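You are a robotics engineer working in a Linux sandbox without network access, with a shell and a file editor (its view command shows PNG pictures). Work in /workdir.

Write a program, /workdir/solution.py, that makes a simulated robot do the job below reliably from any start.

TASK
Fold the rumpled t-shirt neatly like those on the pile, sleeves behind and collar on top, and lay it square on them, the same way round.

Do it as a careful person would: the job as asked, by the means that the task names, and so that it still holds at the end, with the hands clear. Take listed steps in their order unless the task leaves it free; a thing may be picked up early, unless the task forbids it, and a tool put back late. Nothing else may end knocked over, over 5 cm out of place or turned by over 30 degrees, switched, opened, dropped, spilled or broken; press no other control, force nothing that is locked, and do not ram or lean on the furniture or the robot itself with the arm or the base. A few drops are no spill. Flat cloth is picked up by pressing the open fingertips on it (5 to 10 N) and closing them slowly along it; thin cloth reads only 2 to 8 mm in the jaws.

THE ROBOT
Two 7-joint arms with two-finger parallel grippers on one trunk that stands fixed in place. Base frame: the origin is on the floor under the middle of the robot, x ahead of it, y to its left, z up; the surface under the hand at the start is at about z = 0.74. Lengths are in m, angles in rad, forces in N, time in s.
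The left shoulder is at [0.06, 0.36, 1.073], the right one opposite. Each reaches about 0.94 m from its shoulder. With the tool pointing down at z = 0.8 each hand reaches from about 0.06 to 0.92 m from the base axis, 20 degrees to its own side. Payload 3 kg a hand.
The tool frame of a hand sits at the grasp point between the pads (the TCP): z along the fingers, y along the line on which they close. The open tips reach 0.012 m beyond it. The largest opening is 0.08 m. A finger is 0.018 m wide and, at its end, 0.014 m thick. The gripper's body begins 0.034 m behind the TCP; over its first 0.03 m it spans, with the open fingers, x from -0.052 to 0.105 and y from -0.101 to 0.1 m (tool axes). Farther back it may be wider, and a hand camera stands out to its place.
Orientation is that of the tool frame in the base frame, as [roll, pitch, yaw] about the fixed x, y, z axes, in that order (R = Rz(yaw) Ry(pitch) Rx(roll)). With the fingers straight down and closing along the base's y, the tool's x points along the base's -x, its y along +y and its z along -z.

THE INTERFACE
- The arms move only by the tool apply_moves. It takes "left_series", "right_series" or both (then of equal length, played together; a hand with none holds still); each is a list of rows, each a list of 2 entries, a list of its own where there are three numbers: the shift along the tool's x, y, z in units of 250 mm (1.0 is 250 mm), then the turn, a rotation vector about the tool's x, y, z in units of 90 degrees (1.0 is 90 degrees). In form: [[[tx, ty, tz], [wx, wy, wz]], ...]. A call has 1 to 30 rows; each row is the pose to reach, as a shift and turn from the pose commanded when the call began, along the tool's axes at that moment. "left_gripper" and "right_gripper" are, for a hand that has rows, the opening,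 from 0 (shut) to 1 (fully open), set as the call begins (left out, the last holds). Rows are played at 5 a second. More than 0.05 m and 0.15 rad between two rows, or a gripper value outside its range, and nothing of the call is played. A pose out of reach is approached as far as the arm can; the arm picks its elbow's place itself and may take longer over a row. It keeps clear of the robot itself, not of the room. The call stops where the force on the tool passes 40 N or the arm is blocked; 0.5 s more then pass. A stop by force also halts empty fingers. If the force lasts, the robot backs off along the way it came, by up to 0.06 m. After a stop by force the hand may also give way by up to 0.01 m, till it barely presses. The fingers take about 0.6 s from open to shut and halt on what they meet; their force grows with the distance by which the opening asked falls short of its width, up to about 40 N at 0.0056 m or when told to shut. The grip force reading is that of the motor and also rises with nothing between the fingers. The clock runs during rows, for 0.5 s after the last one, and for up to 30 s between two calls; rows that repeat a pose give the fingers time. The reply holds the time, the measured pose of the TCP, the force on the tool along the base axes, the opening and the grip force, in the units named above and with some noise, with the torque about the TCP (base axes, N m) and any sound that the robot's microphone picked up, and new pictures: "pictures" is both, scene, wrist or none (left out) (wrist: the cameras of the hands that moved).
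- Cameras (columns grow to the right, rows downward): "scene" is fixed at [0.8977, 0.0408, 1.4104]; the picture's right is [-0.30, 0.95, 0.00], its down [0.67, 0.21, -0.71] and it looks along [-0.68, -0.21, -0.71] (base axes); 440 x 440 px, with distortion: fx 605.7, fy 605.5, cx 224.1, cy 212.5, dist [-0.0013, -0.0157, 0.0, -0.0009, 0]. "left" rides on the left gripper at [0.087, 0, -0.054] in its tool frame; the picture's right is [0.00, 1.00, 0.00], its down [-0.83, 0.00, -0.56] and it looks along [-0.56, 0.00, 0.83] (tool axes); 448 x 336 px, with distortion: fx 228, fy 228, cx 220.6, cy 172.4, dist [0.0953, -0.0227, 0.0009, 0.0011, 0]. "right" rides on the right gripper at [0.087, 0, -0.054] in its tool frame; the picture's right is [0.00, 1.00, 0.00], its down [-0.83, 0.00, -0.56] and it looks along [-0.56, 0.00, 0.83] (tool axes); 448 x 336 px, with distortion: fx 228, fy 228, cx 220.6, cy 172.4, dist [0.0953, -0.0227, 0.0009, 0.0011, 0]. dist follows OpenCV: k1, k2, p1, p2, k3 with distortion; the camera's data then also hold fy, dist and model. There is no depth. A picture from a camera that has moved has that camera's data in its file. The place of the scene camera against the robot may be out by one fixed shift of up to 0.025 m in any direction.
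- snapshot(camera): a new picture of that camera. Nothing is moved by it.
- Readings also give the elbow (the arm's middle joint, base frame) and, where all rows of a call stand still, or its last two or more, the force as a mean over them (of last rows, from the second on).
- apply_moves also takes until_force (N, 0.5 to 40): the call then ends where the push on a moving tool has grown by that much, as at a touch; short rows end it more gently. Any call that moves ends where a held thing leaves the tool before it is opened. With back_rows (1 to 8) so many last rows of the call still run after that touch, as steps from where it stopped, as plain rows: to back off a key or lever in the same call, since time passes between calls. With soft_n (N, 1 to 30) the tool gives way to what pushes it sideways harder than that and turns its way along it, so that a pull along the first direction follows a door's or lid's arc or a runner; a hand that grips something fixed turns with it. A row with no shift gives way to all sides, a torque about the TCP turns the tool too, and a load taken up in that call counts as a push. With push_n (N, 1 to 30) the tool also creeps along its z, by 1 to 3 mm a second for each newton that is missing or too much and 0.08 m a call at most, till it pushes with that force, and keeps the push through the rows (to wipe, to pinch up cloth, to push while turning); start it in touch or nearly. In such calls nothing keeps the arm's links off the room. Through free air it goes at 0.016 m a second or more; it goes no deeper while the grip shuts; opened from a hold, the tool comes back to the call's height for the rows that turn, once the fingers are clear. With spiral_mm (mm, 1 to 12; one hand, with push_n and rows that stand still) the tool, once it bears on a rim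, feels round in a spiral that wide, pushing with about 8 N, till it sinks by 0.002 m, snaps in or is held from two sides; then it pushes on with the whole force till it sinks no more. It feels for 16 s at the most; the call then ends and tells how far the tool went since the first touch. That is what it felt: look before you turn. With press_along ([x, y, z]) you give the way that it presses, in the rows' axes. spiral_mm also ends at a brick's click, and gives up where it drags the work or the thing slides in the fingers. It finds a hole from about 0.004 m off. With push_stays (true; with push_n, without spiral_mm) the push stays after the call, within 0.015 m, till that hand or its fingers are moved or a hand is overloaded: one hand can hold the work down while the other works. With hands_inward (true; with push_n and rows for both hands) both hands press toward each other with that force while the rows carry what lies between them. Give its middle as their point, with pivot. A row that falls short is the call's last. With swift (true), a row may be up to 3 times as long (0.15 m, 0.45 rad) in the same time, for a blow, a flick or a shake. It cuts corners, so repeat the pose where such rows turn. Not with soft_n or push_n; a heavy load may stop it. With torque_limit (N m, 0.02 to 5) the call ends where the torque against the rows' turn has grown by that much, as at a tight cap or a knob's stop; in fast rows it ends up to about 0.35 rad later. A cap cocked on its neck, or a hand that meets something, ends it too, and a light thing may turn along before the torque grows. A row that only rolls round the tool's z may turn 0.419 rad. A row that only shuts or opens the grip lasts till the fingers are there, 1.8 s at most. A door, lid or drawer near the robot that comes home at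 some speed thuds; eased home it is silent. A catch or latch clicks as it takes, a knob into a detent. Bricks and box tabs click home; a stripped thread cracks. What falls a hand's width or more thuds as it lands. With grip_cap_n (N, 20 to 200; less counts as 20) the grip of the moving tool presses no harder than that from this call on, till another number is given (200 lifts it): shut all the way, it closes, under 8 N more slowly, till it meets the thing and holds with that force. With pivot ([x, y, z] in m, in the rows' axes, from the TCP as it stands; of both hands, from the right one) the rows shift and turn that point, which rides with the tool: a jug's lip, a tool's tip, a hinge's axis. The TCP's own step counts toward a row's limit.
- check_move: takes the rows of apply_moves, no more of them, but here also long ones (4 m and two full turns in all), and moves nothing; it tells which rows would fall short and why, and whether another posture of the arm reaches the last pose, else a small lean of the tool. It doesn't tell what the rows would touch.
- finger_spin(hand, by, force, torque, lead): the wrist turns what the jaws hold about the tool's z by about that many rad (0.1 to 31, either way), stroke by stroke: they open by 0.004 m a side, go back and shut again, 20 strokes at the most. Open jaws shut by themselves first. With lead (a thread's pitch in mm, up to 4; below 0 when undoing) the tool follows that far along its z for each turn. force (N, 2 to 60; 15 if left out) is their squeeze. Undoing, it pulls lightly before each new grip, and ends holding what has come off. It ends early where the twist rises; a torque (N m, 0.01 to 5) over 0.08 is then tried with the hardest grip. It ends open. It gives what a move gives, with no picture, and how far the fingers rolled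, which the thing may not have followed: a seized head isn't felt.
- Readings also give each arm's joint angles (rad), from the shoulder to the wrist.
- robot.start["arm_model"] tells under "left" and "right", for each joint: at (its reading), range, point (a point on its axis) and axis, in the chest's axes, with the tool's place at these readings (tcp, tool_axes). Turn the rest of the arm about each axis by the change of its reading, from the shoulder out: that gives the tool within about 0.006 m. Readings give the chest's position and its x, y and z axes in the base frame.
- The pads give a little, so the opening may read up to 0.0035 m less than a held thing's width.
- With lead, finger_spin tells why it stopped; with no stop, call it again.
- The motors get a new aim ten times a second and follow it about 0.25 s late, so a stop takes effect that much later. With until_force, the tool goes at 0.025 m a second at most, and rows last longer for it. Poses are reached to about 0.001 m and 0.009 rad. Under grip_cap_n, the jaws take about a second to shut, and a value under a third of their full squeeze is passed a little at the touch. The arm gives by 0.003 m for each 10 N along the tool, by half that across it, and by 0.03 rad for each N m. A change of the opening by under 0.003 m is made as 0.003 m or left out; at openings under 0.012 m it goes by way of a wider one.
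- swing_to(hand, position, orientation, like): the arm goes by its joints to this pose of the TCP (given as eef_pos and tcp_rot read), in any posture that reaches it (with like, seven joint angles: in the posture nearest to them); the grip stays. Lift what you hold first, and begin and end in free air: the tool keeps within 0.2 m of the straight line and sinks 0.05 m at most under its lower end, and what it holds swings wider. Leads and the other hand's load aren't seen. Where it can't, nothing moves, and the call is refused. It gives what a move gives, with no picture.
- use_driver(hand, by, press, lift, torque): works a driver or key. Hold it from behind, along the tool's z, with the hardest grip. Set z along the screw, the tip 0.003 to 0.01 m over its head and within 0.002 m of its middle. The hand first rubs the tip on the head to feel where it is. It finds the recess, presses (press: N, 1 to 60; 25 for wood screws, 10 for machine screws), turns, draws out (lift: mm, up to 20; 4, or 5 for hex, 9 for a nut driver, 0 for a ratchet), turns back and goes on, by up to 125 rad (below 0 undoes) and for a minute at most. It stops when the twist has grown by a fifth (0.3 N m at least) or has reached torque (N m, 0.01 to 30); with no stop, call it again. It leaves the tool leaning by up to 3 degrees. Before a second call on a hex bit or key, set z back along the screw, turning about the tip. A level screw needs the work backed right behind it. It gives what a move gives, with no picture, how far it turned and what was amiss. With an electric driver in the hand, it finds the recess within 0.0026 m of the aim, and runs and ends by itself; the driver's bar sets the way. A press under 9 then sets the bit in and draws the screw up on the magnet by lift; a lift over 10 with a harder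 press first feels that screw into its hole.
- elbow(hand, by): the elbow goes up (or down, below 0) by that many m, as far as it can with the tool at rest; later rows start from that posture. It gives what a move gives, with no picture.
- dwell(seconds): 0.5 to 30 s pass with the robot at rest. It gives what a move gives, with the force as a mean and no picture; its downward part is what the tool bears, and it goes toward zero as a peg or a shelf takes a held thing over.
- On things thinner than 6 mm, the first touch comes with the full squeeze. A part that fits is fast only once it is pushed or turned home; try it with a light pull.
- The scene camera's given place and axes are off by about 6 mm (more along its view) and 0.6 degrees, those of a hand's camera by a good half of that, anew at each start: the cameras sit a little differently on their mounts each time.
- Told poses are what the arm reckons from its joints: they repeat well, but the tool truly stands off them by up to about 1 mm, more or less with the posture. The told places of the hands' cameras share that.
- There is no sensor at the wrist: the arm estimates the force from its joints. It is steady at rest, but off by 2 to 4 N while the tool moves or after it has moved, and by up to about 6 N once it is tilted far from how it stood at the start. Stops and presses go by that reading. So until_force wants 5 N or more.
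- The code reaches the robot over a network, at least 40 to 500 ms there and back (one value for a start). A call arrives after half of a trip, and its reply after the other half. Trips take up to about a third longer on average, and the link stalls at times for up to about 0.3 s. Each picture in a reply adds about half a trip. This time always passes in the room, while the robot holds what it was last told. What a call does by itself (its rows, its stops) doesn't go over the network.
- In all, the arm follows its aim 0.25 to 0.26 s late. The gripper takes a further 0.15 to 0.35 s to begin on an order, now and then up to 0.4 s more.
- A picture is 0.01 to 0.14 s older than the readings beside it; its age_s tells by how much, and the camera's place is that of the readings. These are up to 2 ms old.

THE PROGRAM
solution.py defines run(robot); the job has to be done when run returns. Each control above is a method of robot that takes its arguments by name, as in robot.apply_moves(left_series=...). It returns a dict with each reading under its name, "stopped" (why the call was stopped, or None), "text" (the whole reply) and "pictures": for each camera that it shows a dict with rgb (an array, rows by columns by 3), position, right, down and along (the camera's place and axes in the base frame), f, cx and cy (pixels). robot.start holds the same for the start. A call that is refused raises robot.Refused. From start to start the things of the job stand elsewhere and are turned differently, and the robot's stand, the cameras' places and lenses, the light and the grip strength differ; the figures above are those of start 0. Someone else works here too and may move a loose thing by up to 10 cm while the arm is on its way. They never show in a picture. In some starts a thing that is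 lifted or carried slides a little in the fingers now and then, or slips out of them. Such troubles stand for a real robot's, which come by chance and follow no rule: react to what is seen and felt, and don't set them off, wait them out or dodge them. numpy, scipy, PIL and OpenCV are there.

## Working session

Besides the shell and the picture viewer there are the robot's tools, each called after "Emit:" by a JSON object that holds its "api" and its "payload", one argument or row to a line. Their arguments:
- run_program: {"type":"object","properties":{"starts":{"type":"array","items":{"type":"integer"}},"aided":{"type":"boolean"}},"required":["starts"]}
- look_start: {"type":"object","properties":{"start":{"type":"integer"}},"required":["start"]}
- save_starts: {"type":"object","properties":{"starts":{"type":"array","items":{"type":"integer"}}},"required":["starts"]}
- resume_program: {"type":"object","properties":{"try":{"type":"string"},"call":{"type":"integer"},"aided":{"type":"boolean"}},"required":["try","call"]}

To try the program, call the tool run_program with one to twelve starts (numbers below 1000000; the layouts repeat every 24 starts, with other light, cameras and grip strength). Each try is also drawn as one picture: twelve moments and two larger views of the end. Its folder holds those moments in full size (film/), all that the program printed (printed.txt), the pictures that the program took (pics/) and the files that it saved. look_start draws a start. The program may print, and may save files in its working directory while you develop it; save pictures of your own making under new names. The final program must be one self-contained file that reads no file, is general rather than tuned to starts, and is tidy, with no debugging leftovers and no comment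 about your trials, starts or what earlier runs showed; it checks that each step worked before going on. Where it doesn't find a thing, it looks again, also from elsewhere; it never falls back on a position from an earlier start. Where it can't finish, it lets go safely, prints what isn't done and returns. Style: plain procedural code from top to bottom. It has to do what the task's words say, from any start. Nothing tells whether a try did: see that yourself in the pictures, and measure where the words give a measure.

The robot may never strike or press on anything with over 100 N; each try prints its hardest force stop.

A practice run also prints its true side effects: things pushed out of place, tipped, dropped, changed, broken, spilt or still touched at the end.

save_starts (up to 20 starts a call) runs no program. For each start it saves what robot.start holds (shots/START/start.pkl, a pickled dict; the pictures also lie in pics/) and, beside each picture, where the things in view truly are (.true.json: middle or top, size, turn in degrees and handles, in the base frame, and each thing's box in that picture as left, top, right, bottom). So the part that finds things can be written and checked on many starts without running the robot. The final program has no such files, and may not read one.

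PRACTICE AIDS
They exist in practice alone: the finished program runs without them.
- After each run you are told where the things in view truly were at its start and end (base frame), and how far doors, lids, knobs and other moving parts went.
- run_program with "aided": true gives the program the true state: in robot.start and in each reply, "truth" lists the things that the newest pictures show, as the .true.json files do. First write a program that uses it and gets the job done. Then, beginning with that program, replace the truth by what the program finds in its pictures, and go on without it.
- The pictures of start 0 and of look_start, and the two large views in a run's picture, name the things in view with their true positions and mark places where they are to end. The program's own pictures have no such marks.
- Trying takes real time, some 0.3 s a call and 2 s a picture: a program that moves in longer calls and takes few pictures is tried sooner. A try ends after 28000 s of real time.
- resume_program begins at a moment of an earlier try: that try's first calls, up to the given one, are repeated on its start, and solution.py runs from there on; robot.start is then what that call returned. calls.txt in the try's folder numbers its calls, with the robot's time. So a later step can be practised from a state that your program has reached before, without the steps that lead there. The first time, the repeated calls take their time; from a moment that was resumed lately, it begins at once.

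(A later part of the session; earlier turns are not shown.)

View /workdir/tmp/m.png

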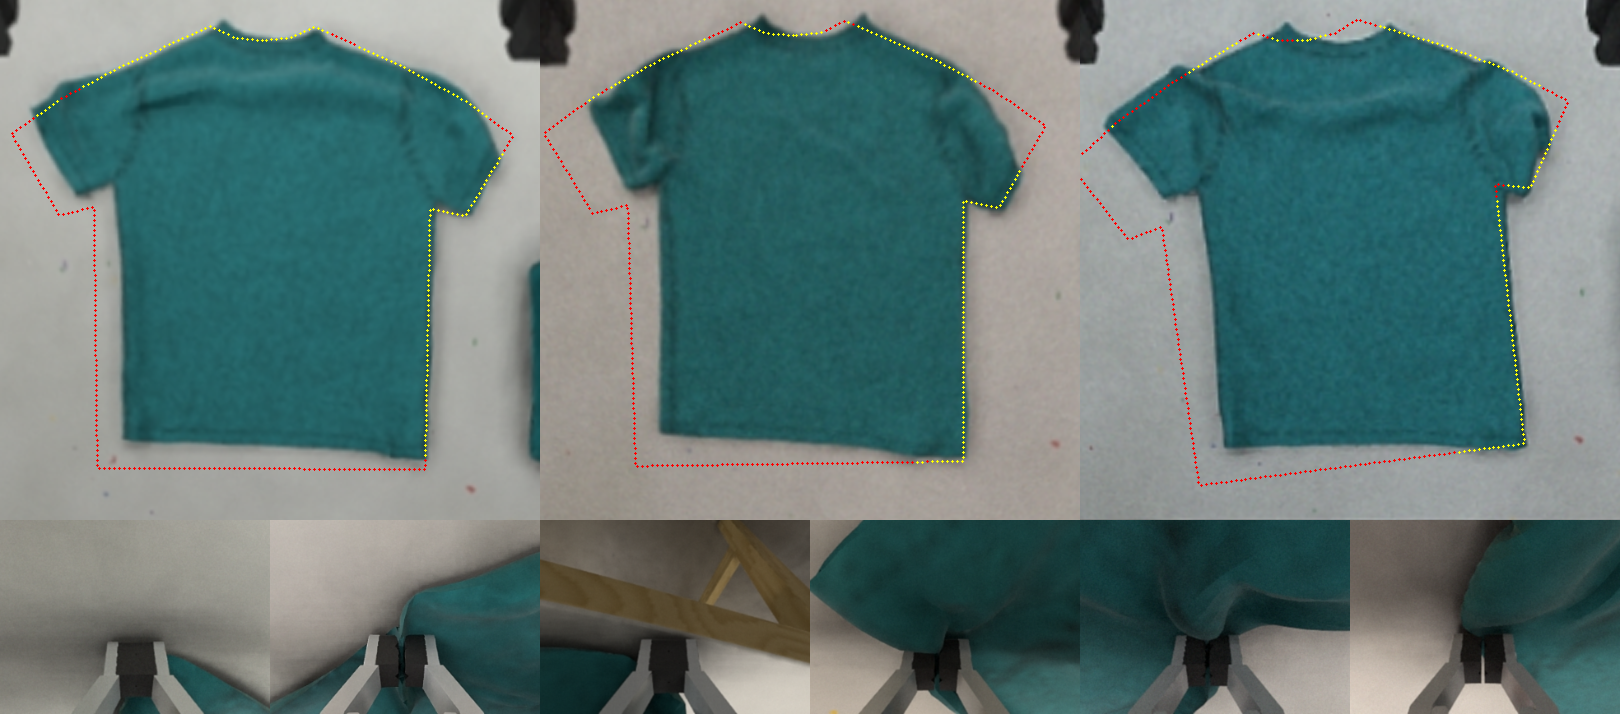

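```bash
cd /workdir; ls; ls dev runs; wc -l dev/*.py; cat dev/p1_motion.py
```

```text
dev
pics
runs
shots
solution.py
start0
tmp
dev:
build.py
e1.py
e2.py
e3.py
fit.py
lib.py
mont.py
p1_motion.py
p2_vision.py
p3_steps.py
p9_dev.py
show.py
t1.py
t2.py
t3.py
variants.py

runs:
003_start1
004_start8
005_start8
006_start14
006_start19
006_start3
006_start8
007_start0
007_start14
007_start18
007_start2
007_start22
007_start4
007_start6
007_start8
008_start0
008_start1
008_start13
008_start14
008_start18
008_start2
008_start20
008_start23
008_start3
008_start6
008_start7
008_start8
    9 dev/build.py
   17 dev/e1.py
   23 dev/e2.py
   40 dev/e3.py
   60 dev/fit.py
  179 dev/lib.py
   14 dev/mont.py
  158 dev/p1_motion.py
  145 dev/p2_vision.py
  309 dev/p3_steps.py
   31 dev/p9_dev.py
   29 dev/show.py
   14 dev/t1.py
   15 dev/t2.py
   13 dev/t3.py
    2 dev/variants.py
 1058 total
import cv2
import numpy as np
from scipy.spatial.transform import Rotation as Rot

HANDS = ("left", "right")
SIDE = {"left": 1.0, "right": -1.0}
OTHER = {"left": "right", "right": "left"}
DOWN = np.diag([-1.0, 1.0, -1.0])
TIP = 0.012                    # the fingertips reach this far beyond the TCP
S = {}                         # the robot, its newest readings, and what is known of the room


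class Trouble(Exception):
    """A step did not work."""


# ---------------------------------------------------------------- arms
# A pose is [x, y, z, yaw, lean about x, lean about y] (m, degrees); all angles 0 is fingers down, camera towards the robot.

def unit(v):
    return np.asarray(v, float) / max(np.linalg.norm(v), 1e-9)


def heading(v):
    return float(np.degrees(np.arctan2(v[1], v[0])))


def along(angle):
    return np.array([np.cos(np.radians(angle)), np.sin(np.radians(angle))])


def wrap(angle):
    return (angle + 180) % 360 - 180


def pose(xy, z, yaw, lean=(0, 0)):
    return np.array([xy[0], xy[1], z, yaw, lean[0], lean[1]], float)


def axes(q):
    return (Rot.from_rotvec([q[4], q[5], 0], degrees=True) * Rot.from_euler("z", q[3], degrees=True)).as_matrix() @ DOWN


def shoulder(hand):
    return np.array([0.06, 0.36 * SIDE[hand], 1.073])


def easy_yaw(hand, xy):
    """The yaw in the middle of the last joint's range."""
    return heading(np.asarray(xy[:2]) - shoulder(hand)[:2]) - 45 * SIDE[hand]


def stretch_of(hand, q):
    """Distance from shoulder to wrist; the arm manages 0.215 to 0.719 m."""
    z = axes(q)[:, 2]
    c = q[:3] - 0.207 * z - shoulder(hand)
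    return np.hypot(c @ z, np.linalg.norm(c - (c @ z) * z) - 0.088)


def reachable(hand, q, about=None):
    """The pose, leant (about the given axis, if any) no more than the arm needs to get there."""
    out = unit(q[:2] - shoulder(hand)[:2])
    way = np.array([out[1], -out[0]])
    if about is not None:
        way = about * np.sign(about @ way + 1e-9)
    q = q.copy()
    for _ in range(70):
        gap = stretch_of(hand, q)
        if 0.235 < gap < 0.70:
            break
        q[4:] += way if gap > 0.5 else -way
    return q


def measured(hand):
    p = np.array(S["now"][hand + "_eef_pos"], float)
    R = Rot.from_euler("xyz", S["now"][hand + "_tcp_rot"]).as_matrix()
    lean = unit(np.cross([0, 0, -1], R[:, 2])) * np.degrees(np.arccos(np.clip(-R[2, 2], -1, 1)))
    yaw = heading(Rot.from_rotvec(-lean, degrees=True).apply(-R[:, 0]))
    middle = easy_yaw(hand, p)
    return pose(p, p[2], middle + wrap(yaw - middle), lean)


def at(hand):
    return S["aim"][hand].copy()


def raised(q, dz):
    return q + [0, 0, dz, 0, 0, 0]


def turn_between(a, b):
    return Rot.from_matrix(axes(a).T @ axes(b)).as_rotvec()


def play(rows, grip=None, **options):
    """Plays rows of poses, one list for each hand; False if the arms were stopped or fell short."""
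    for i in range(0, len(next(iter(rows.values()))), 30):
        call = dict(options)
        for hand, path in rows.items():
            base = at(hand)
            call[hand + "_series"] = [[(axes(base).T @ (q - base)[:3] / 0.25).tolist(),
                                       (turn_between(base, q) / (np.pi / 2)).tolist()] for q in path[i:i + 30]]
            if grip and hand in grip and i == 0:
                call[hand + "_gripper"] = float(grip[hand])
        S["now"] = S["robot"].apply_moves(**call)
        arrived = not S["now"]["stopped"]
        for hand, path in rows.items():
            want, got = path[i:i + 30][-1], measured(hand)
            miss, twist = np.linalg.norm((want - got)[:3]), np.linalg.norm(turn_between(want, got))
            S["aim"][hand] = want if miss < 0.007 and twist < 0.04 and not S["now"]["stopped"] and "push_n" not in options else got
            arrived &= miss < 0.025 and twist < 0.2
        note(rows, i, arrived, options)  #DEV
        if not arrived:
            return False
    return True


def go(goals, grip=None, step=0.045, wait=0, hold=0, **options):
    """Moves the hands in step through their way points; wait and hold are rows at rest before and after."""
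    goals = {hand: np.atleast_2d(g) for hand, g in goals.items()}
    legs = max(len(g) for g in goals.values())
    rows = {hand: [at(hand)] * (wait + 1) for hand in goals}
    for k in range(legs):
        ends = {hand: (rows[hand][-1], g[min(k, len(g) - 1)]) for hand, g in goals.items()}
        ends = {hand: (a, reachable(hand, b)) for hand, (a, b) in ends.items()}
        n = max(max(np.linalg.norm((b - a)[:3]) / step, np.linalg.norm((b - a)[3:]) / 8.2) for a, b in ends.values())
        for n in range(max(1, int(np.ceil(n))), 400):
            leg = {hand: [a] + [reachable(hand, a + (b - a) * j / n) for j in range(1, n + 1)] for hand, (a, b) in ends.items()}
            if all(np.linalg.norm(turn_between(a, b)) < 0.147 for path in leg.values() for a, b in zip(path, path[1:])):
                break
        for hand in goals:
            rows[hand] += leg[hand][1:]
    return play({hand: path[1:] + path[-1:] * hold for hand, path in rows.items()}, grip, **options)


def move(goals, **options):
    if not go(goals, **options):
        raise Trouble(S["now"]["stopped"] or "an arm fell short")


def parked(hand):
    return pose([0.36, 0.44 * SIDE[hand]], S["table"] + 0.40, -45 * SIDE[hand])


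def holds(hand):
    return 0.0008 < S["now"][hand + "_width"] < 0.02


def touch_down(hand, highest):
    """Lowers the fingertips till they meet something no higher than that."""
    for _ in range(4):
        q = at(hand)
        q[2] = S["table"] + TIP - 0.008
        go({hand: q}, step=0.005, until_force=5)
        if at(hand)[2] - TIP < highest:
            return
```

```bash
cd /workdir; cat dev/p2_vision.py
```

```text
# ---------------------------------------------------------------- pictures
# Pictures are redrawn as maps of a level plane: up is +x, left is +y.

RES, X0, X1, Y0, Y1 = 0.002, 0.12, 1.16, -0.80, 0.90
MAP = (round((X1 - X0) / RES), round((Y1 - Y0) / RES))


def to_xy(px):
    px = np.asarray(px, float)
    return np.stack([X1 - px[..., 1] * RES, Y1 - px[..., 0] * RES], -1)


def to_px(xy):
    xy = np.asarray(xy, float)
    return np.stack([(Y1 - xy[..., 1]) / RES, (X1 - xy[..., 0]) / RES], -1)


GRID = to_xy(np.stack(np.meshgrid(np.arange(MAP[1]), np.arange(MAP[0])), -1))


def map_of(pic, z):
    d = np.dstack([GRID, np.full(MAP, z)]) - pic["position"]
    depth = np.maximum(d @ pic["along"], 1e-6)
    x, y = d @ pic["right"] / depth, d @ pic["down"] / depth
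    k1, k2, p1, p2, k3 = pic["dist"]
    r2 = np.minimum(x * x + y * y, 3.0)
    gain = 1 + k1 * r2 + k2 * r2 ** 2 + k3 * r2 ** 3
    u = (x * gain + 2 * p1 * x * y + p2 * (r2 + 2 * x * x)) * pic["f"] + pic["cx"]
    v = (y * gain + 2 * p2 * x * y + p1 * (r2 + 2 * y * y)) * pic["fy"] + pic["cy"]
    u[r2 > 2.2] = -10
    return cv2.remap(pic["rgb"], u.astype(np.float32), v.astype(np.float32), cv2.INTER_LINEAR)


def raster(outline):
    return cv2.fillPoly(np.zeros(MAP, np.uint8), [np.round(to_px(outline) * 8).astype(np.int32)], 1, shift=3) > 0


def area_of(outline):
    return cv2.contourArea(outline.astype(np.float32))


def dyed(rgb):
    """Where the picture has the shirts' colour."""
    f = cv2.GaussianBlur(rgb.astype(np.float32), (0, 0), 0.8)
    return (f[..., 1] + f[..., 2] - 2 * f[..., 0]) / (f.sum(-1) + 15) > 0.24


def outlines(mask):
    mask = cv2.morphologyEx(mask.astype(np.uint8), cv2.MORPH_OPEN, np.ones((3, 3), np.uint8))
    found = [to_xy(c[:, 0]) for c in cv2.findContours(mask, cv2.RETR_EXTERNAL, cv2.CHAIN_APPROX_NONE)[0]]
    return sorted((c for c in found if area_of(c) > 0.006), key=area_of, reverse=True)


def view_pose(xy, height, slant):
    """The pose from which a hand's camera, at that height and slanting forward so far, has xy in its middle."""
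    q = pose([0, 0], 0, 0, (0, 34 - slant))
    q[:3] = np.array([xy[0] - height * np.tan(np.radians(slant)), xy[1], S["table"] + height]) - axes(q) @ [0.087, 0, -0.054]
    return q


def picture(hand, tag=""):
    reply = S["robot"].snapshot(camera=hand)
    keep(reply, hand, tag)  #DEV
    return reply["pictures"][hand]


# ---------------------------------------------------------------- the shirt's pattern
# (u, v) are across the shirt from its middle, and down it from the tips of the collar.

HALF = np.array([[0, 0.014], [0.028, 0.011], [0.052, 0.0], [0.095, 0.019], [0.141, 0.040], [0.2, 0.072],
                 [0.251, 0.108], [0.203, 0.189], [0.168, 0.181], [0.164, 0.442], [0, 0.442]])
PATTERN = np.vstack([HALF, HALF[-2:0:-1] * [-1, 1]])
LENGTH = HALF[-1, 1]


def resample(outline, step=0.005):
    """Evenly spaced points of a closed outline, and their outward normals."""
    q = np.vstack([outline, outline[:1]])
    s = np.r_[0, np.cumsum(np.linalg.norm(np.diff(q, axis=0), axis=1))]
    t = np.arange(0, s[-1] - step / 2, step)
    p = np.column_stack([np.interp(t, s, q[:, 0]), np.interp(t, s, q[:, 1])])
    d = np.roll(p, -2, 0) - np.roll(p, 2, 0)
    n = np.column_stack([d[:, 1], -d[:, 0]]) / np.maximum(np.linalg.norm(d, axis=1, keepdims=True), 1e-9)
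    return p, n * np.sign(np.sum(q[:-1, 0] * q[1:, 1] - q[1:, 0] * q[:-1, 1]))


EDGE, NORMAL = resample(PATTERN)


def rot2(angle):
    c, s = along(angle)
    return np.array([[c, -s], [s, c]])


def place(frame, uv):
    """Pattern to base; a frame is [x, y of the collar, heading in which the collar points]; +u is then to the left."""
    return np.asarray(uv, float) @ rot2(frame[2] + 90).T + frame[:2]


def unplace(frame, xy):
    return (np.asarray(xy, float) - frame[:2]) @ rot2(frame[2] + 90)


def match(frame, edge, normal, points, normals):
    P, N = place(frame, edge), normal @ rot2(frame[2] + 90).T
    D = np.linalg.norm(P[:, None] - points[None], axis=2) + 0.05 * (N @ normals.T < 0.75)
    return P, N, points[D.argmin(1)], D.min(1)


def refine(frame, edge, normal, points, normals):
    frame = np.array(frame, float)
    for scale in (0.02, 0.015, 0.01, 0.01, 0.007, 0.007):
        P, N, Q, d = match(frame, edge, normal, points, normals)
        w = np.exp(-0.5 * (d / scale) ** 2) + 1e-9
        c = w @ P / w.sum()
        A = np.column_stack([N, N[:, 1] * (P - c)[:, 0] - N[:, 0] * (P - c)[:, 1]])
        x = np.linalg.solve((A.T * w) @ A + np.diag([0.3, 0.3, 0.003]), (A.T * w) @ np.sum((Q - P) * N, 1))
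        frame[:2] = rot2(np.degrees(x[2])) @ (frame[:2] - c) + c + x[:2]
        frame[2] = wrap(frame[2] + np.degrees(x[2]))
    return frame


def fit_pattern(outline):
    """Lays the flat pattern where it explains most of the outline."""
    points, normals = resample(outline)
    weight = np.where(EDGE[:, 1] < 0.2, 1.0, 0.6)
    cloth, middle, seeds, best = raster(outline), outline.mean(0), [], None
    for angle in range(0, 360, 6):
        R = rot2(angle + 90)
        i, j = np.nonzero(NORMAL @ R.T @ normals.T > 0.97)
        t = points[j] - (EDGE[i] - [0, 0.2]) @ R.T - middle
        votes = cv2.GaussianBlur(np.histogram2d(t[:, 0], t[:, 1], 75, [[-0.3, 0.3]] * 2, weights=weight[i])[0], (0, 0), 1.0)
        peak = (np.array(np.unravel_index(votes.argmax(), votes.shape)) + 0.5) * 0.008 - 0.3
        seeds.append((votes.max(), [*(middle + peak - R @ [0, 0.2]), angle]))
    for _, frame in sorted(seeds, reverse=True)[:16]:
        frame = refine(frame, EDGE, NORMAL, points, normals)
        off = match(frame, EDGE, NORMAL, points, normals)[3]
        flat = raster(place(frame, PATTERN))
        outside = (cloth & ~flat).sum() / cloth.sum()
        score = weight @ np.exp(-0.5 * (off / 0.008) ** 2) / weight.sum() - 0.5 * outside
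        if best is None or score > best["score"]:
            best = dict(frame=frame, score=score, outside=outside, cover=(cloth & flat).sum() / flat.sum(), off=off)
    return best
```

```bash
cd /workdir; cat dev/p3_steps.py; cat dev/p9_dev.py dev/variants.py dev/build.py dev/show.py
```

```text
# ---------------------------------------------------------------- looking round

def pile_shape(pic, z):
    """Middle, collar heading, width and length of the pile's outline at that height, and the middle of its print."""
    mask = dyed(map_of(pic, z))
    best = max(outlines(mask), key=lambda c: (raster(c) & ~mask).sum())
    printed = GRID[cv2.erode(raster(best).astype(np.uint8), np.ones((7, 7))).astype(bool) & ~mask].mean(0)
    middle, size, angle = cv2.minAreaRect(best.astype(np.float32))
    angle += 90 * (size[1] > size[0])
    angle += 180 * (along(angle) @ (printed - middle) > 0)
    return np.array(middle), wrap(angle), min(size), max(size), printed


def survey():
    """Finds the pile, the table's height and edge, and a place to work."""
    move({"right": view_pose([0.58, -0.15], 0.56, 14), "left": parked("left")}, grip={"left": 1, "right": 1}, hold=1)
    first = picture("right", "survey")
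    middle, _, _, _, seen = pile_shape(first, S["table"])
    middle += (first["position"][:2] - middle) * 0.1
    move({"right": view_pose(middle, 0.42, 4)}, hold=1)
    second = picture("right", "pile")
    seen2 = pile_shape(second, S["table"])[4]
    a, b = [(p["position"][:2] - s) / (p["position"][2] - S["table"]) for p, s in ((first, seen), (second, seen2))]
    height = (seen2 - seen) @ (a - b) / ((a - b) @ (a - b))
    middle, angle, width, length, _ = pile_shape(second, S["table"] + height - 0.008)
    S["pile"] = dict(middle=middle, angle=angle, width=width, length=length, top=S["table"] + height)
    grey = cv2.GaussianBlur(map_of(first, S["table"]).astype(np.float32).mean(-1), (0, 0), 1.5)
    col, row = to_px(middle + [0, 0.2]).astype(int)
    strip = np.median(grey[row:, col - 40:col + 40], axis=1)
    S["near"] = X1 - (row + np.argmax(strip < 0.6 * np.median(strip[:60]))) * RES
    y = max(0.0, middle[1] + width / 2 + 0.275)
    S["bench"] = np.array([max(S["near"] + 0.03, 0.37) + LENGTH, y, 0.0])
    log("pile", S["pile"], "near", S["near"], "bench", S["bench"])  #DEV


def pile_frame():
    pile = S["pile"]
    return np.array([*(pile["middle"] + along(pile["angle"]) * pile["length"] / 2), pile["angle"]])


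def pile_box(margin):
    w, l = S["pile"]["width"] / 2 + margin, S["pile"]["length"] + margin
    return place(pile_frame(), [[-w, -margin], [w, -margin], [w, l], [-w, l]])


def look(hand, xy, tag="", also=None, height=0.56, slant=14):
    """The shirt's outline on the table, and the share of it that shows the print."""
    goals = {hand: [raised(at(hand), max(0, S["table"] + 0.12 - at(hand)[2])), view_pose(xy, height, slant)]}
    move({**goals, **(also or {})}, grip={hand: 1}, hold=1)
    pic = picture(hand, tag)
    shrink = (pic["position"][2] - S["table"]) / (pic["position"][2] - S["pile"]["top"])
    box = pile_box(0.016)
    hidden = cv2.convexHull(np.vstack([box, pic["position"][:2] + (box - pic["position"][:2]) * shrink]).astype(np.float32))[:, 0]
    mask = dyed(map_of(pic, S["table"] + 0.004)) & ~raster(hidden)
    found = outlines(mask)
    if not found:
        raise Trouble("the shirt is not in view")
    return found[0], (raster(found[0]) & ~mask).sum() / raster(found[0]).sum()


def look_free(xy, tag=""):
    hand = "left" if xy[1] > -0.05 else "right"
    other = OTHER[hand]
    return look(hand, xy, tag, {other: [raised(at(other), max(0, S["table"] + 0.12 - at(other)[2])), parked(other)]})


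# ---------------------------------------------------------------- taking hold

def body(q, margin=0.0):
    """The corners of the gripper body's underside."""
    x0, x1, y = -0.052 - margin, 0.105 + margin, 0.101 + margin
    return np.array([[x0, -y, -0.034], [x1, -y, -0.034], [x1, y, -0.034], [x0, y, -0.034]]) @ axes(q).T + q[:3]


def overlap(a, b):
    return cv2.intersectConvexConvex(a[:, :2].astype(np.float32), b[:, :2].astype(np.float32))[0] > 1e-6


def grasp_pose(hand, xy, closing, turn=0.0, avoid=None):
    """A pose with both fingertips on the table at xy that closes as nearly as can be along that heading."""
    options = []
    for off in range(-180, 180, 10):
        yaw = closing + 90 + off
        yaw = easy_yaw(hand, xy) + wrap(yaw - easy_yaw(hand, xy))
        q = reachable(hand, pose(xy, S["table"] + TIP, yaw), about=along(yaw + 90))
        lean = np.linalg.norm(q[4:])
        q[:2] -= TIP * axes(q)[:2, 2]
        strain = max(abs(yaw - easy_yaw(hand, xy)), abs(yaw + turn - easy_yaw(hand, xy)))
        cost = min(abs(off), 180 - abs(off)) + 0.8 * lean + 0.1 * strain + 10 * max(0, strain - 135)
        cost += 500 * (body(q)[:, 2].min() < S["table"] + 0.01) + 500 * overlap(body(q, 0.008), pile_box(0.0))
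        cost += 500 * (avoid is not None and overlap(body(q, 0.008), body(avoid, 0.008)))
        options.append((cost, q))
    cost, q = min(options, key=lambda o: o[0])
    if cost >= 500:
        log("no grasp pose", hand, xy, cost)  #DEV
    return q


def pinch(poses, opening=0.04, clear=0.012):
    """Presses the open fingertips on the cloth and closes them along it."""
    route = {}
    for hand, q in poses.items():
        above = raised(q, 0.12)
        route[hand] = [above, raised(q, clear)]
    move(route, grip={hand: opening / 0.08 for hand in poses})
    for hand in poses:
        touch_down(hand, S["table"] + clear + 0.002)
    play({hand: [at(hand)] * 2 for hand in poses}, {hand: 0 for hand in poses}, push_n=6)
    shot(poses, "pinch")  #DEV
    if not all(holds(hand) for hand in poses):
        raise Trouble("the fingers caught no cloth")


def let_go(hands, opening=0.5):
    move({hand: raised(at(hand), 0.10) for hand in hands}, grip={hand: opening for hand in hands}, wait=5)


def tip_of(outline, way, inset=0.015):
    """A spot just inside the outline's farthest point that way, and the heading across that tip."""
    p = outline[np.argmax(outline @ way)]
    inward = unit(unit(outline[np.linalg.norm(outline - p, axis=1) < 0.04].mean(0) - p) - way)
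    return p + inset * inward, heading(inward) + 90


# ---------------------------------------------------------------- opening the shirt out

def draw_out(hand):
    """Lifts the held shirt clear and lays it out in a line towards the hand's own side."""
    s, z = SIDE[hand], S["table"]
    x, y = max(0.5, S["near"] + 0.24), S["bench"][1]
    y = min(y, 0.1) if hand == "left" else y
    y = max(y, S["pile"]["middle"][1] + 0.42)
    yaw = -70 * s
    other = OTHER[hand]
    move({hand: [raised(at(hand), 0.15), pose([x, y - 0.08 * s], z + 0.56, yaw), pose([x, y - 0.15 * s], z + 0.50, yaw),
                 pose([x, y + 0.24 * s], z + 0.06, yaw)],
          other: [raised(at(other), max(0, z + 0.12 - at(other)[2])), parked(other)]}, grip={hand: 0})


def pair_poses(middle, z, angle, span, yaws):
    """Both hands about a middle, the left one at that heading from it."""
    poses = {}
    for hand in HANDS:
        xy = middle + SIDE[hand] * along(angle) * span / 2
        easy = easy_yaw(hand, xy)
        poses[hand] = pose(xy, z, np.clip(yaws[hand] + angle, easy - 135, easy + 135))
    return poses


def lay(end, way, depth, widest):
    """Lifts the shirt by both hands, draws it taut and lays it down trailing, till the hands are at end."""
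    left, right = at("left"), at("right")
    middle, angle, span = (left + right)[:2] / 2, heading(left - right), np.linalg.norm((left - right)[:2])
    angle = 90 + wrap(angle - 90)
    yaws = {hand: at(hand)[3] - angle for hand in HANDS}
    start, z = end - way * (depth + 0.06), S["table"] + TIP
    final = 90 + wrap(heading(way) * 2) / 2
    steps = [pair_poses(middle, z + 0.12, angle, span, yaws)]
    steps += [pair_poses(middle + (start - middle) * t, z + 0.12 + (depth - 0.08) * min(1, 1.5 * t), angle + (final - angle) * t, span, yaws)
              for t in (1 / 3, 2 / 3, 1)]
    move({hand: [p[hand] for p in steps] for hand in HANDS}, grip={hand: 0 for hand in HANDS})
    if widest > span:
        go(pair_poses(start, z + depth + 0.04, final, widest, yaws), step=0.005, until_force=5)
        span = np.linalg.norm((at("left") - at("right"))[:2]) - 0.008
    log("span", span)  #DEV
    steps = [pair_poses(end - way * back, z + up, final, span, yaws) for back, up in ((depth + 0.02, depth), (0.06, 0.05), (0, 0.02))]
    move({hand: [p[hand] for p in steps] for hand in HANDS})
    let_go(HANDS)


def untangle(outline):
    """Takes the shirt by its farthest tip, over and over, till the hands have two far corners; lays it out by them."""
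    hand = "left"
    xy, closing = tip_of(outline, unit([0.3, 1]), 0.02)
    pinch({hand: grasp_pose(hand, xy, closing)}, 0.045, 0.03)
    for count in range(5):
        draw_out(hand)
        held, other = at(hand)[:2], OTHER[hand]
        outline, _ = look(other, held - [0, 0.39 * SIDE[hand]], "line")
        far = outline[np.argmax(np.linalg.norm(outline - held, axis=1))]
        xy, closing = tip_of(outline, unit(far - held))
        log("length", np.linalg.norm(far - held))  #DEV
        pinch({other: grasp_pose(other, xy, closing, avoid=at(hand))}, 0.045, 0.02)
        if np.linalg.norm(far - held) > 0.42:
            break
        let_go([hand])
        hand = other
    lay(np.array([max(0.42, S["near"] + 0.06), max(S["bench"][1], S["pile"]["middle"][1] + 0.44)]), along(180), 0.32, 0.56)


def pinch_pair(spots, turn_to=90, opening=0.04, clear=0.014):
    """spots: (xy, closing heading) for the left hand and for the right."""
    turn = wrap(turn_to - heading(spots[0][0] - spots[1][0]))
    left = grasp_pose("left", *spots[0], turn=turn)
    pinch({"left": left, "right": grasp_pose("right", *spots[1], turn=turn, avoid=left)}, opening, clear)


def open_by_apex(outline):
    """A shirt folded across corner to corner opens when held by its apex and one end."""
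    ends = [tip_of(outline, unit([-0.3, s])) for s in (1, -1)]
    apex = tip_of(outline, along(heading(ends[0][0] - ends[1][0]) - 90))
    end = max(ends, key=lambda e: np.linalg.norm(e[0] - apex[0]))
    pinch_pair(sorted([end, apex], key=lambda spot: -spot[0][1]))
    lay(place(S["bench"], [0, 0.10]), along(S["bench"][2]), 0.38, 0.52)


def lay_by_shoulders(outline, fit, face_up):
    u = V["u"]
    v = np.interp(u, *HALF[2:7].T)
    spots = []
    for s in (1, -1):
        edge = outline[np.argmin(np.linalg.norm(outline - place(fit["frame"], [s * u, v]), axis=1))]
        inward = along(fit["frame"][2] + 180 - s * 28)
        spots.append((edge + V["inset"] * inward, heading(inward) + V["close"]))
    spots = sorted(spots, key=lambda spot: -spot[0][1])
    pinch_pair(spots, opening=V["open"])
    lay(place(S["bench"], [0, v + 0.01]), along(S["bench"][2]), 0.42, 2 * u)


# ---------------------------------------------------------------- folding

def fold_over(poses, targets, rise, land):
    """Carries each pinch in an arc from where it is to its target."""
    route = {}
    for hand, target in targets.items():
        q = at(hand)
        reach = np.linalg.norm(target - q[:2])
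        route[hand] = []
        for t in np.linspace(0, np.pi, 7)[1:]:
            share = (1 - np.cos(t)) / 2
            route[hand].append(pose(q[:2] + (target - q[:2]) * share, q[2] + rise * reach * np.sin(t) + land * share, q[3]))
    move(route, grip={hand: 0 for hand in targets}, step=0.03)
    shot(poses, "over")  #DEV
    let_go(list(targets), 0.4)


def fold_side(frame, s):
    line = S["pile"]["width"] / 2 - 0.004
    opening = V["open"]
    cuff, hem = np.array([0.232, 0.117]), np.array([0.164 - V["inset"], 0.425])
    far = "left" if s > 0 or frame[1] > 0.06 else "right"
    near = OTHER[far]
    poses = {far: grasp_pose(far, place(frame, cuff * [s, 1]), frame[2] + 90 + V["close"])}
    poses[near] = grasp_pose(near, place(frame, hem * [s, 1]), frame[2] + 90 + V["close"], avoid=poses[far])
    pinch(poses, opening)
    targets = {hand: place(frame, [s * (2 * line - uv[0] + opening / 2), uv[1]]) for hand, uv in ((far, cuff), (near, hem))}
    fold_over(poses, targets, 0.35, 0.012)


def fold_half(frame):
    opening = V["open"]
    u, v = 0.068, LENGTH - V["inset"]
    poses = {hand: grasp_pose(hand, place(frame, [SIDE[hand] * u, v]), frame[2]) for hand in HANDS}
    pinch(poses, opening)
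    line = S["pile"]["length"] - 0.006
    fold_over(poses, {hand: place(frame, [SIDE[hand] * u, 2 * line - v + opening / 2]) for hand in HANDS}, 0.35, 0.02)


def carry_to_pile(frame, outline):
    uv = unplace(frame, outline)
    u = (uv[:, 0].min() + uv[:, 0].max()) / 2
    v = uv[abs(uv[:, 0] - u) < 0.02, 1].max()
    turn = wrap(S["pile"]["angle"] - frame[2]) - 180 * V["spin"]
    q = grasp_pose("right", place(frame, [u, v - V["inset"]]), frame[2], turn=turn)
    pinch({"right": q}, V["open"] + 0.01, 0.02)
    up = raised(at("right"), 0.30)
    up[:2] += along(frame[2]) * 0.15
    move({"right": [up], "left": parked("left")}, grip={"right": 0}, step=0.03)
    picture("right", "hang"); picture("scene", "hang")  #DEV
    top, pf, yaw = S["pile"]["top"] + TIP, pile_frame(), q[3] + turn
    L = S["pile"]["length"]
    move({"right": [pose(place(pf, [0, -0.03]), top + 0.26, yaw)]}, hold=2)
    picture("scene", "hang2")  #DEV
    move({"right": [pose(place(pf, [0, 0.0]), top + L - 0.02, yaw), pose(place(pf, [0, L - 0.05]), top + 0.04, yaw),
                    pose(place(pf, [0, L - 0.015]), top + 0.012, yaw)]}, step=0.025)
    picture("right", "down")  #DEV
    let_go(["right"])
    move({"right": view_pose(S["pile"]["middle"], 0.42, 4)}, grip={"right": 1}, hold=1)
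    picture("right", "end")


def run(robot):
    S.update(robot=robot, now=robot.start, table=0.74)
    S["aim"] = {hand: measured(hand) for hand in HANDS}
    dev_begin(robot)  #DEV
    survey()
    centre = place(S["bench"], [0, 0.22])
    outline, _ = look("right", S["pile"]["middle"] + [0.06, 0.3], "heap")
    untangle(outline)
    for count in range(4):
        outline, printed = look_free(centre, "laid")
        fit = fit_pattern(outline)
        log("fit", {k: np.round(fit[k], 3) for k in ("frame", "score", "outside", "cover")}, "print", printed)  #DEV
        if fit["score"] > 0.75 and fit["cover"] > 0.93 and count > 1 - (fit["score"] > 0.85):
            break
        if fit["score"] > 0.42 or count > 0:
            lay_by_shoulders(outline, fit, printed > 0.02)
        else:
            open_by_apex(outline)
    else:
        return
    frame = fit["frame"]
    for s in (-1, 1):
        fold_side(frame, s)
        outline, _ = look_free(centre, "side")
    fold_half(frame)
    outline, _ = look_free(centre + [0.05, 0], "half")
    carry_to_pile(frame, outline)


import time, pickle
V = {}
def log(*a):
    with open("log.txt", "a") as f: print(*a, file=f)
def dev_begin(robot):
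    S["t0"] = time.time(); S["n"] = 0; S["calls"] = 0
    k = int(abs(robot.start["left_eef_pos"][0]) * 1e4)
    key = START_KEYS.get(tuple(np.round(robot.start["left_eef_pos"], 2)), k)
    V.update(VARIANTS[key % len(VARIANTS)]); log("variant", V)
def note(rows, i, arrived, options):
    import inspect
    S["calls"] += 1
    r = S["now"]; who = [f.function for f in inspect.stack()[2:6] if f.function not in ("go", "move", "<module>", "run")][:2]
    s = f"#{S['calls']} {'<'.join(who)} t={r['clock']:.1f}/{time.time()-S['t0']:.0f}"
    for h in rows:
        s += f" | {h[0]} {np.round(measured(h)[:3],3).tolist()} {np.round(measured(h)[3:]).astype(int).tolist()} F{r[h+'_ft_force']} w={r[h+'_width']} g={r[h+'_grasp_force']}"
    if not arrived and "until_force" not in options:
        s += f" SHORT {r['stopped']} want " + str({h: np.round(p[i:i+30][-1], 3).tolist() for h, p in rows.items()}) + " :: " + r["text"].split("chest axes")[-1].split("\n", 1)[-1][:400]
    elif "until_force" in options: s += " touched" if r["stopped"] else " free"
    log(s)
def keep(reply, cam, tag):
    S["n"] += 1; S["calls"] += 1
    name = f"{S['n']:02d}_{tag}_{cam[0]}"
    pic = reply["pictures"][cam]
    pickle.dump({"pic": pic, "truth": reply.get("truth"), "S": {k: v for k, v in S.items() if k not in ("robot", "now")}}, open(name + ".pkl", "wb"))
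    log(f"#{S['calls']} pic", name)
def shot(hands, tag):
    if V.get("shots"):
        for h in hands: picture(h, tag)
VARIANTS = [dict(u=u, close=c, open=o, inset=i, spin=1, shots=1) for u, c, o, i in
  [(0.14,0,0.035,0.01),(0.18,0,0.035,0.01),(0.14,90,0.035,0.014),(0.18,90,0.035,0.014),(0.14,0,0.025,0.006),(0.16,0,0.035,0.02)]]
import sys, pickle, numpy as np, glob
starts=[int(s) for s in sys.argv[1].split(',')] if len(sys.argv)>1 and sys.argv[1] else []
keys={}
for i,s in enumerate(starts):
    try: keys[tuple(float(x) for x in np.round(pickle.load(open(f'/workdir/shots/{s}/start.pkl','rb'))['left_eef_pos'],2))]=i
    except FileNotFoundError: pass
src=''.join(open(f).read() for f in sorted(glob.glob('/workdir/dev/p[0-9]_*.py')))
src+=f"\nSTART_KEYS = {keys!r}\n"+open('/workdir/dev/variants.py').read()
open('/workdir/solution.py','w').write(src)
import sys, glob, re
exec(''.join(open(f'/workdir/dev/{f}').read() for f in ('p1_motion.py','p2_vision.py')))
import pickle
sys.path.insert(0,'/workdir/dev'); from mont import mont
def tile(f, size=(0.56,0.64), px=200, z=None, marks=False):
    d=pickle.load(open(f,'rb')); pic=d['pic']; st=d['S']; name=f.split('/')[-1][:-4]
    if re.search('pinch|over|hang|down|raw',name): 
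        im=cv2.resize(pic['rgb'],(int(px*size[1]/size[0]),px),interpolation=cv2.INTER_AREA)
    else:
        onpile=re.search('end|pile',name)
        top=map_of(pic, z or (0.81 if onpile else 0.744))
        c=st['pile']['middle'] if onpile and 'pile' in st else place(st['bench'],[0,0.22]) if 'bench' in st else np.array([0.55,-0.3])
        u=to_px(c).astype(int)+200; top=np.pad(top,((200,200),(200,200),(0,0))); a,b=int(size[0]/RES/2),int(size[1]/RES/2)
        im=cv2.resize(top[u[1]-a:u[1]+a,u[0]-b:u[0]+b],(int(px*size[1]/size[0]),px),interpolation=cv2.INTER_AREA if px<2*a else cv2.INTER_CUBIC)
    im=np.clip(im*(200/max(np.percentile(im,80),60)),0,255).astype(np.uint8)[:,:,::-1].copy()
    cv2.putText(im,f.split('start')[-1].split('/')[0]+' '+name,(2,12),0,0.42,(0,0,255),1)
    return im
if __name__=='__main__':
    run,pat,cols,px=sys.argv[1],sys.argv[2],int(sys.argv[3]),int(sys.argv[4])
    size=tuple(map(float,sys.argv[6].split(','))) if len(sys.argv)>6 else (0.56,0.64)
    dirs=[glob.glob(f'/workdir/runs/{run}_start{s}')[0] for s in sys.argv[5].split(',')] if len(sys.argv)>5 and sys.argv[5] else sorted(glob.glob(f'/workdir/runs/{run}_*'),key=lambda d:int(re.findall(r'\d+',d.split('start')[-1])[0]))
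    ims=[]
    for d in dirs:
        fs=[f for f in sorted(glob.glob(d+'/*.pkl')) if re.search(pat,f.split('/')[-1])]
        row=[tile(f,size,px) for f in fs]
        if cols>0:
            while len(row)%cols: row.append(np.zeros_like(row[0]))
        ims+=row
    mont(ims,'/workdir/tmp/m.png',abs(cols),px)
```

```bash
cd /workdir; ls runs/008_start3 runs/008_start20 runs/008_start14; tail -30 runs/008_start3/log.txt | cut -c1-260; tail -5 runs/008_start3/calls.txt; python3 dev/show.py 008 'laid' 4 240 3,14,20,18
```

```text
runs/008_start14:
01_survey_r.pkl
02_pile_r.pkl
03_heap_r.pkl
04_pinch_l.pkl
05_line_r.pkl
06_pinch_r.pkl
07_line_l.pkl
08_pinch_l.pkl
09_laid_l.pkl
10_pinch_l.pkl
11_pinch_r.pkl
12_laid_l.pkl
13_pinch_l.pkl
14_pinch_r.pkl
15_laid_l.pkl
16_pinch_l.pkl
17_pinch_r.pkl
18_laid_l.pkl
19_pinch_l.pkl
20_pinch_r.pkl
calls.txt
film
film.png
log.txt
pics
printed.txt
solution.py

runs/008_start20:
01_survey_r.pkl
02_pile_r.pkl
03_heap_r.pkl
04_pinch_l.pkl
05_line_r.pkl
06_pinch_r.pkl
07_line_l.pkl
08_pinch_l.pkl
09_laid_l.pkl
10_pinch_l.pkl
11_pinch_r.pkl
12_laid_l.pkl
13_pinch_l.pkl
14_pinch_r.pkl
15_laid_l.pkl
16_pinch_l.pkl
17_pinch_r.pkl
18_laid_l.pkl
19_pinch_l.pkl
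20_pinch_r.pkl
calls.txt
film
film.png
log.txt
pics
printed.txt
solution.py

runs/008_start3:
01_survey_r.pkl
02_pile_r.pkl
03_heap_r.pkl
04_pinch_l.pkl
05_line_r.pkl
06_pinch_r.pkl
07_line_l.pkl
08_pinch_l.pkl
09_laid_l.pkl
10_pinch_l.pkl
11_pinch_r.pkl
12_laid_l.pkl
13_pinch_l.pkl
14_pinch_r.pkl
15_laid_l.pkl
16_pinch_l.pkl
17_pinch_r.pkl
18_laid_l.pkl
19_pinch_l.pkl
20_pinch_r.pkl
calls.txt
film
film.png
log.txt
pics
printed.txt
solution.py
#51 lay<lay_by_shoulders t=132.9/1198 | l [0.263, 0.217, 1.211] [-29, 0, 0] F[-2.4, -0.2, 0.6] w=0.0018 g=43.2 | r [0.262, -0.171, 1.209] [27, 0, 0] F[1.0, 0.6, 0.0] w=0.0032 g=43.0
span 0.38971338185902726
#52 lay<lay_by_shoulders t=137.8/1239 | l [0.742, 0.217, 0.77] [-29, 0, 0] F[-1.5, -0.5, 0.0] w=0.0018 g=43.2 | r [0.741, -0.173, 0.77] [27, 0, 0] F[0.8, 0.5, 0.1] w=0.0032 g=43.2
#53 let_go<lay t=140.9/1260 | l [0.741, 0.217, 0.869] [-29, 0, 0] F[-0.7, -1.0, 0.2] w=0.0399 g=0.0 | r [0.74, -0.173, 0.869] [27, 0, 0] F[0.7, 1.0, -0.3] w=0.0403 g=0.1
#54 look<look_free t=145.3/1264 | l [0.517, 0.022, 1.218] [0, 0, 20] F[-2.1, -0.2, 0.1] w=0.0798 g=0.1 | r [0.36, -0.438, 1.139] [45, 0, 0] F[-0.2, 0.6, 0.9] w=0.0403 g=0.1
#55 pic 15_laid_l
fit {'frame': array([ 0.825,  0.013, -1.041]), 'score': np.float64(0.468), 'outside': np.float64(0.012), 'cover': np.float64(0.845)} print 0.0
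#56 pinch<pinch_pair t=151.6/1280 | l [0.768, 0.201, 0.764] [-29, 0, 0] F[-2.2, 0.7, 1.3] w=0.0357 g=0.0 | r [0.755, -0.175, 0.764] [27, 0, 0] F[0.0, -0.3, -0.8] w=0.035 g=0.1
#57 touch_down<pinch t=153.6/1296 | l [0.768, 0.202, 0.754] [-29, 0, 0] F[-0.9, -0.3, 1.5] w=0.0357 g=0.1 touched
#58 touch_down<pinch t=155.5/1315 | r [0.754, -0.175, 0.755] [27, 0, 0] F[0.2, -1.4, 1.1] w=0.035 g=0.1 touched
#59 pinch<pinch_pair t=157.9/1343 | l [0.768, 0.2, 0.753] [-29, 0, 0] F[-3.6, -1.5, 6.5] w=0.0028 g=43.0 | r [0.755, -0.175, 0.755] [27, 0, 0] F[0.7, 0.7, 5.2] w=0.0028 g=43.0
#60 pic 16_pinch_l
#61 pic 17_pinch_r
#62 lay<lay_by_shoulders t=165.0/1402 | l [0.262, 0.209, 1.21] [-27, 0, 0] F[-0.5, -1.4, 1.0] w=0.0028 g=42.8 | r [0.262, -0.164, 1.209] [29, 0, 0] F[1.1, 0.8, 0.5] w=0.0028 g=43.2
span 0.3752501698867037
#63 lay<lay_by_shoulders t=169.4/1458 | l [0.74, 0.21, 0.768] [-27, 0, 0] F[-2.6, -0.8, 0.5] w=0.0028 g=43.1 | r [0.74, -0.166, 0.767] [29, 0, 0] F[-1.5, 0.4, 1.3] w=0.0028 g=42.6
#64 let_go<lay t=172.4/1483 | l [0.741, 0.21, 0.868] [-27, 0, 0] F[-1.3, -0.9, 0.5] w=0.0399 g=0.1 | r [0.74, -0.166, 0.867] [29, 0, 0] F[-0.3, 0.1, 0.0] w=0.0395 g=0.1
#65 look<look_free t=177.0/1487 | l [0.516, 0.022, 1.217] [0, 0, 20] F[-1.2, -0.9, 0.4] w=0.0798 g=0.2 | r [0.361, -0.438, 1.138] [45, 0, 0] F[0.6, 0.3, 0.3] w=0.0395 g=0.2
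#66 pic 18_laid_l
fit {'frame': array([ 0.814,  0.014, -0.181]), 'score': np.float64(0.497), 'outside': np.float64(0.009), 'cover': np.float64(0.869)} print 0.0
#67 pinch<pinch_pair t=182.6/1496 | l [0.747, 0.201, 0.762] [-28, 0, 0] F[-1.2, -0.9, 1.0] w=0.0353 g=0.1 | r [0.744, -0.177, 0.762] [28, 0, 0] F[1.5, 0.1, -1.6] w=0.0347 g=0.1
#68 touch_down<pinch t=184.4/1507 | l [0.748, 0.201, 0.754] [-28, 0, 0] F[-1.9, -1.3, 2.5] w=0.0353 g=0.0 touched
#69 touch_down<pinch t=186.2/1519 | r [0.744, -0.177, 0.755] [28, 0, 0] F[1.5, -0.4, 1.0] w=0.0347 g=0.0 touched
#70 pinch<pinch_pair t=192.4/1587 | l [0.748, 0.199, 0.754] [-28, 0, 0] F[-2.7, -3.2, 6.1] w=0.0035 g=5.8 | r [0.744, -0.176, 0.755] [28, 0, 0] F[0.9, 0.8, 6.4] w=0.0028 g=42.9
#71 pic 19_pinch_l
#72 pic 20_pinch_r
#73 lay<lay_by_shoulders t=199.4/1637 | l [0.26, 0.209, 1.207] [-27, 0, 0] F[-2.2, -1.2, -0.4] w=0.0032 g=4.7 | r [0.261, -0.165, 1.209] [29, 0, 0] F[0.1, 1.2, 0.0] w=0.0028 g=42.4
span 0.374824665677167
#74 lay<lay_by_shoulders t=203.7/1660 | l [0.741, 0.21, 0.77] [-27, 0, 0] F[-2.8, -2.3, -0.2] w=0.0032 g=5.2 | r [0.74, -0.166, 0.769] [29, 0, 0] F[-0.1, 1.4, 0.2] w=0.0028 g=43.0
#75 let_go<lay t=207.5/1683 | l [0.74, 0.21, 0.869] [-27, 0, 0] F[-1.9, -0.6, -0.5] w=0.0403 g=0.1 | r [0.74, -0.166, 0.868] [29, 0, 0] F[0.2, 0.5, -0.3] w=0.0399 g=0.1
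71 192.9 s snapshot
72 193.6 s snapshot
73 199.4 s apply_moves
74 203.7 s apply_moves
75 207.5 s apply_moves
```

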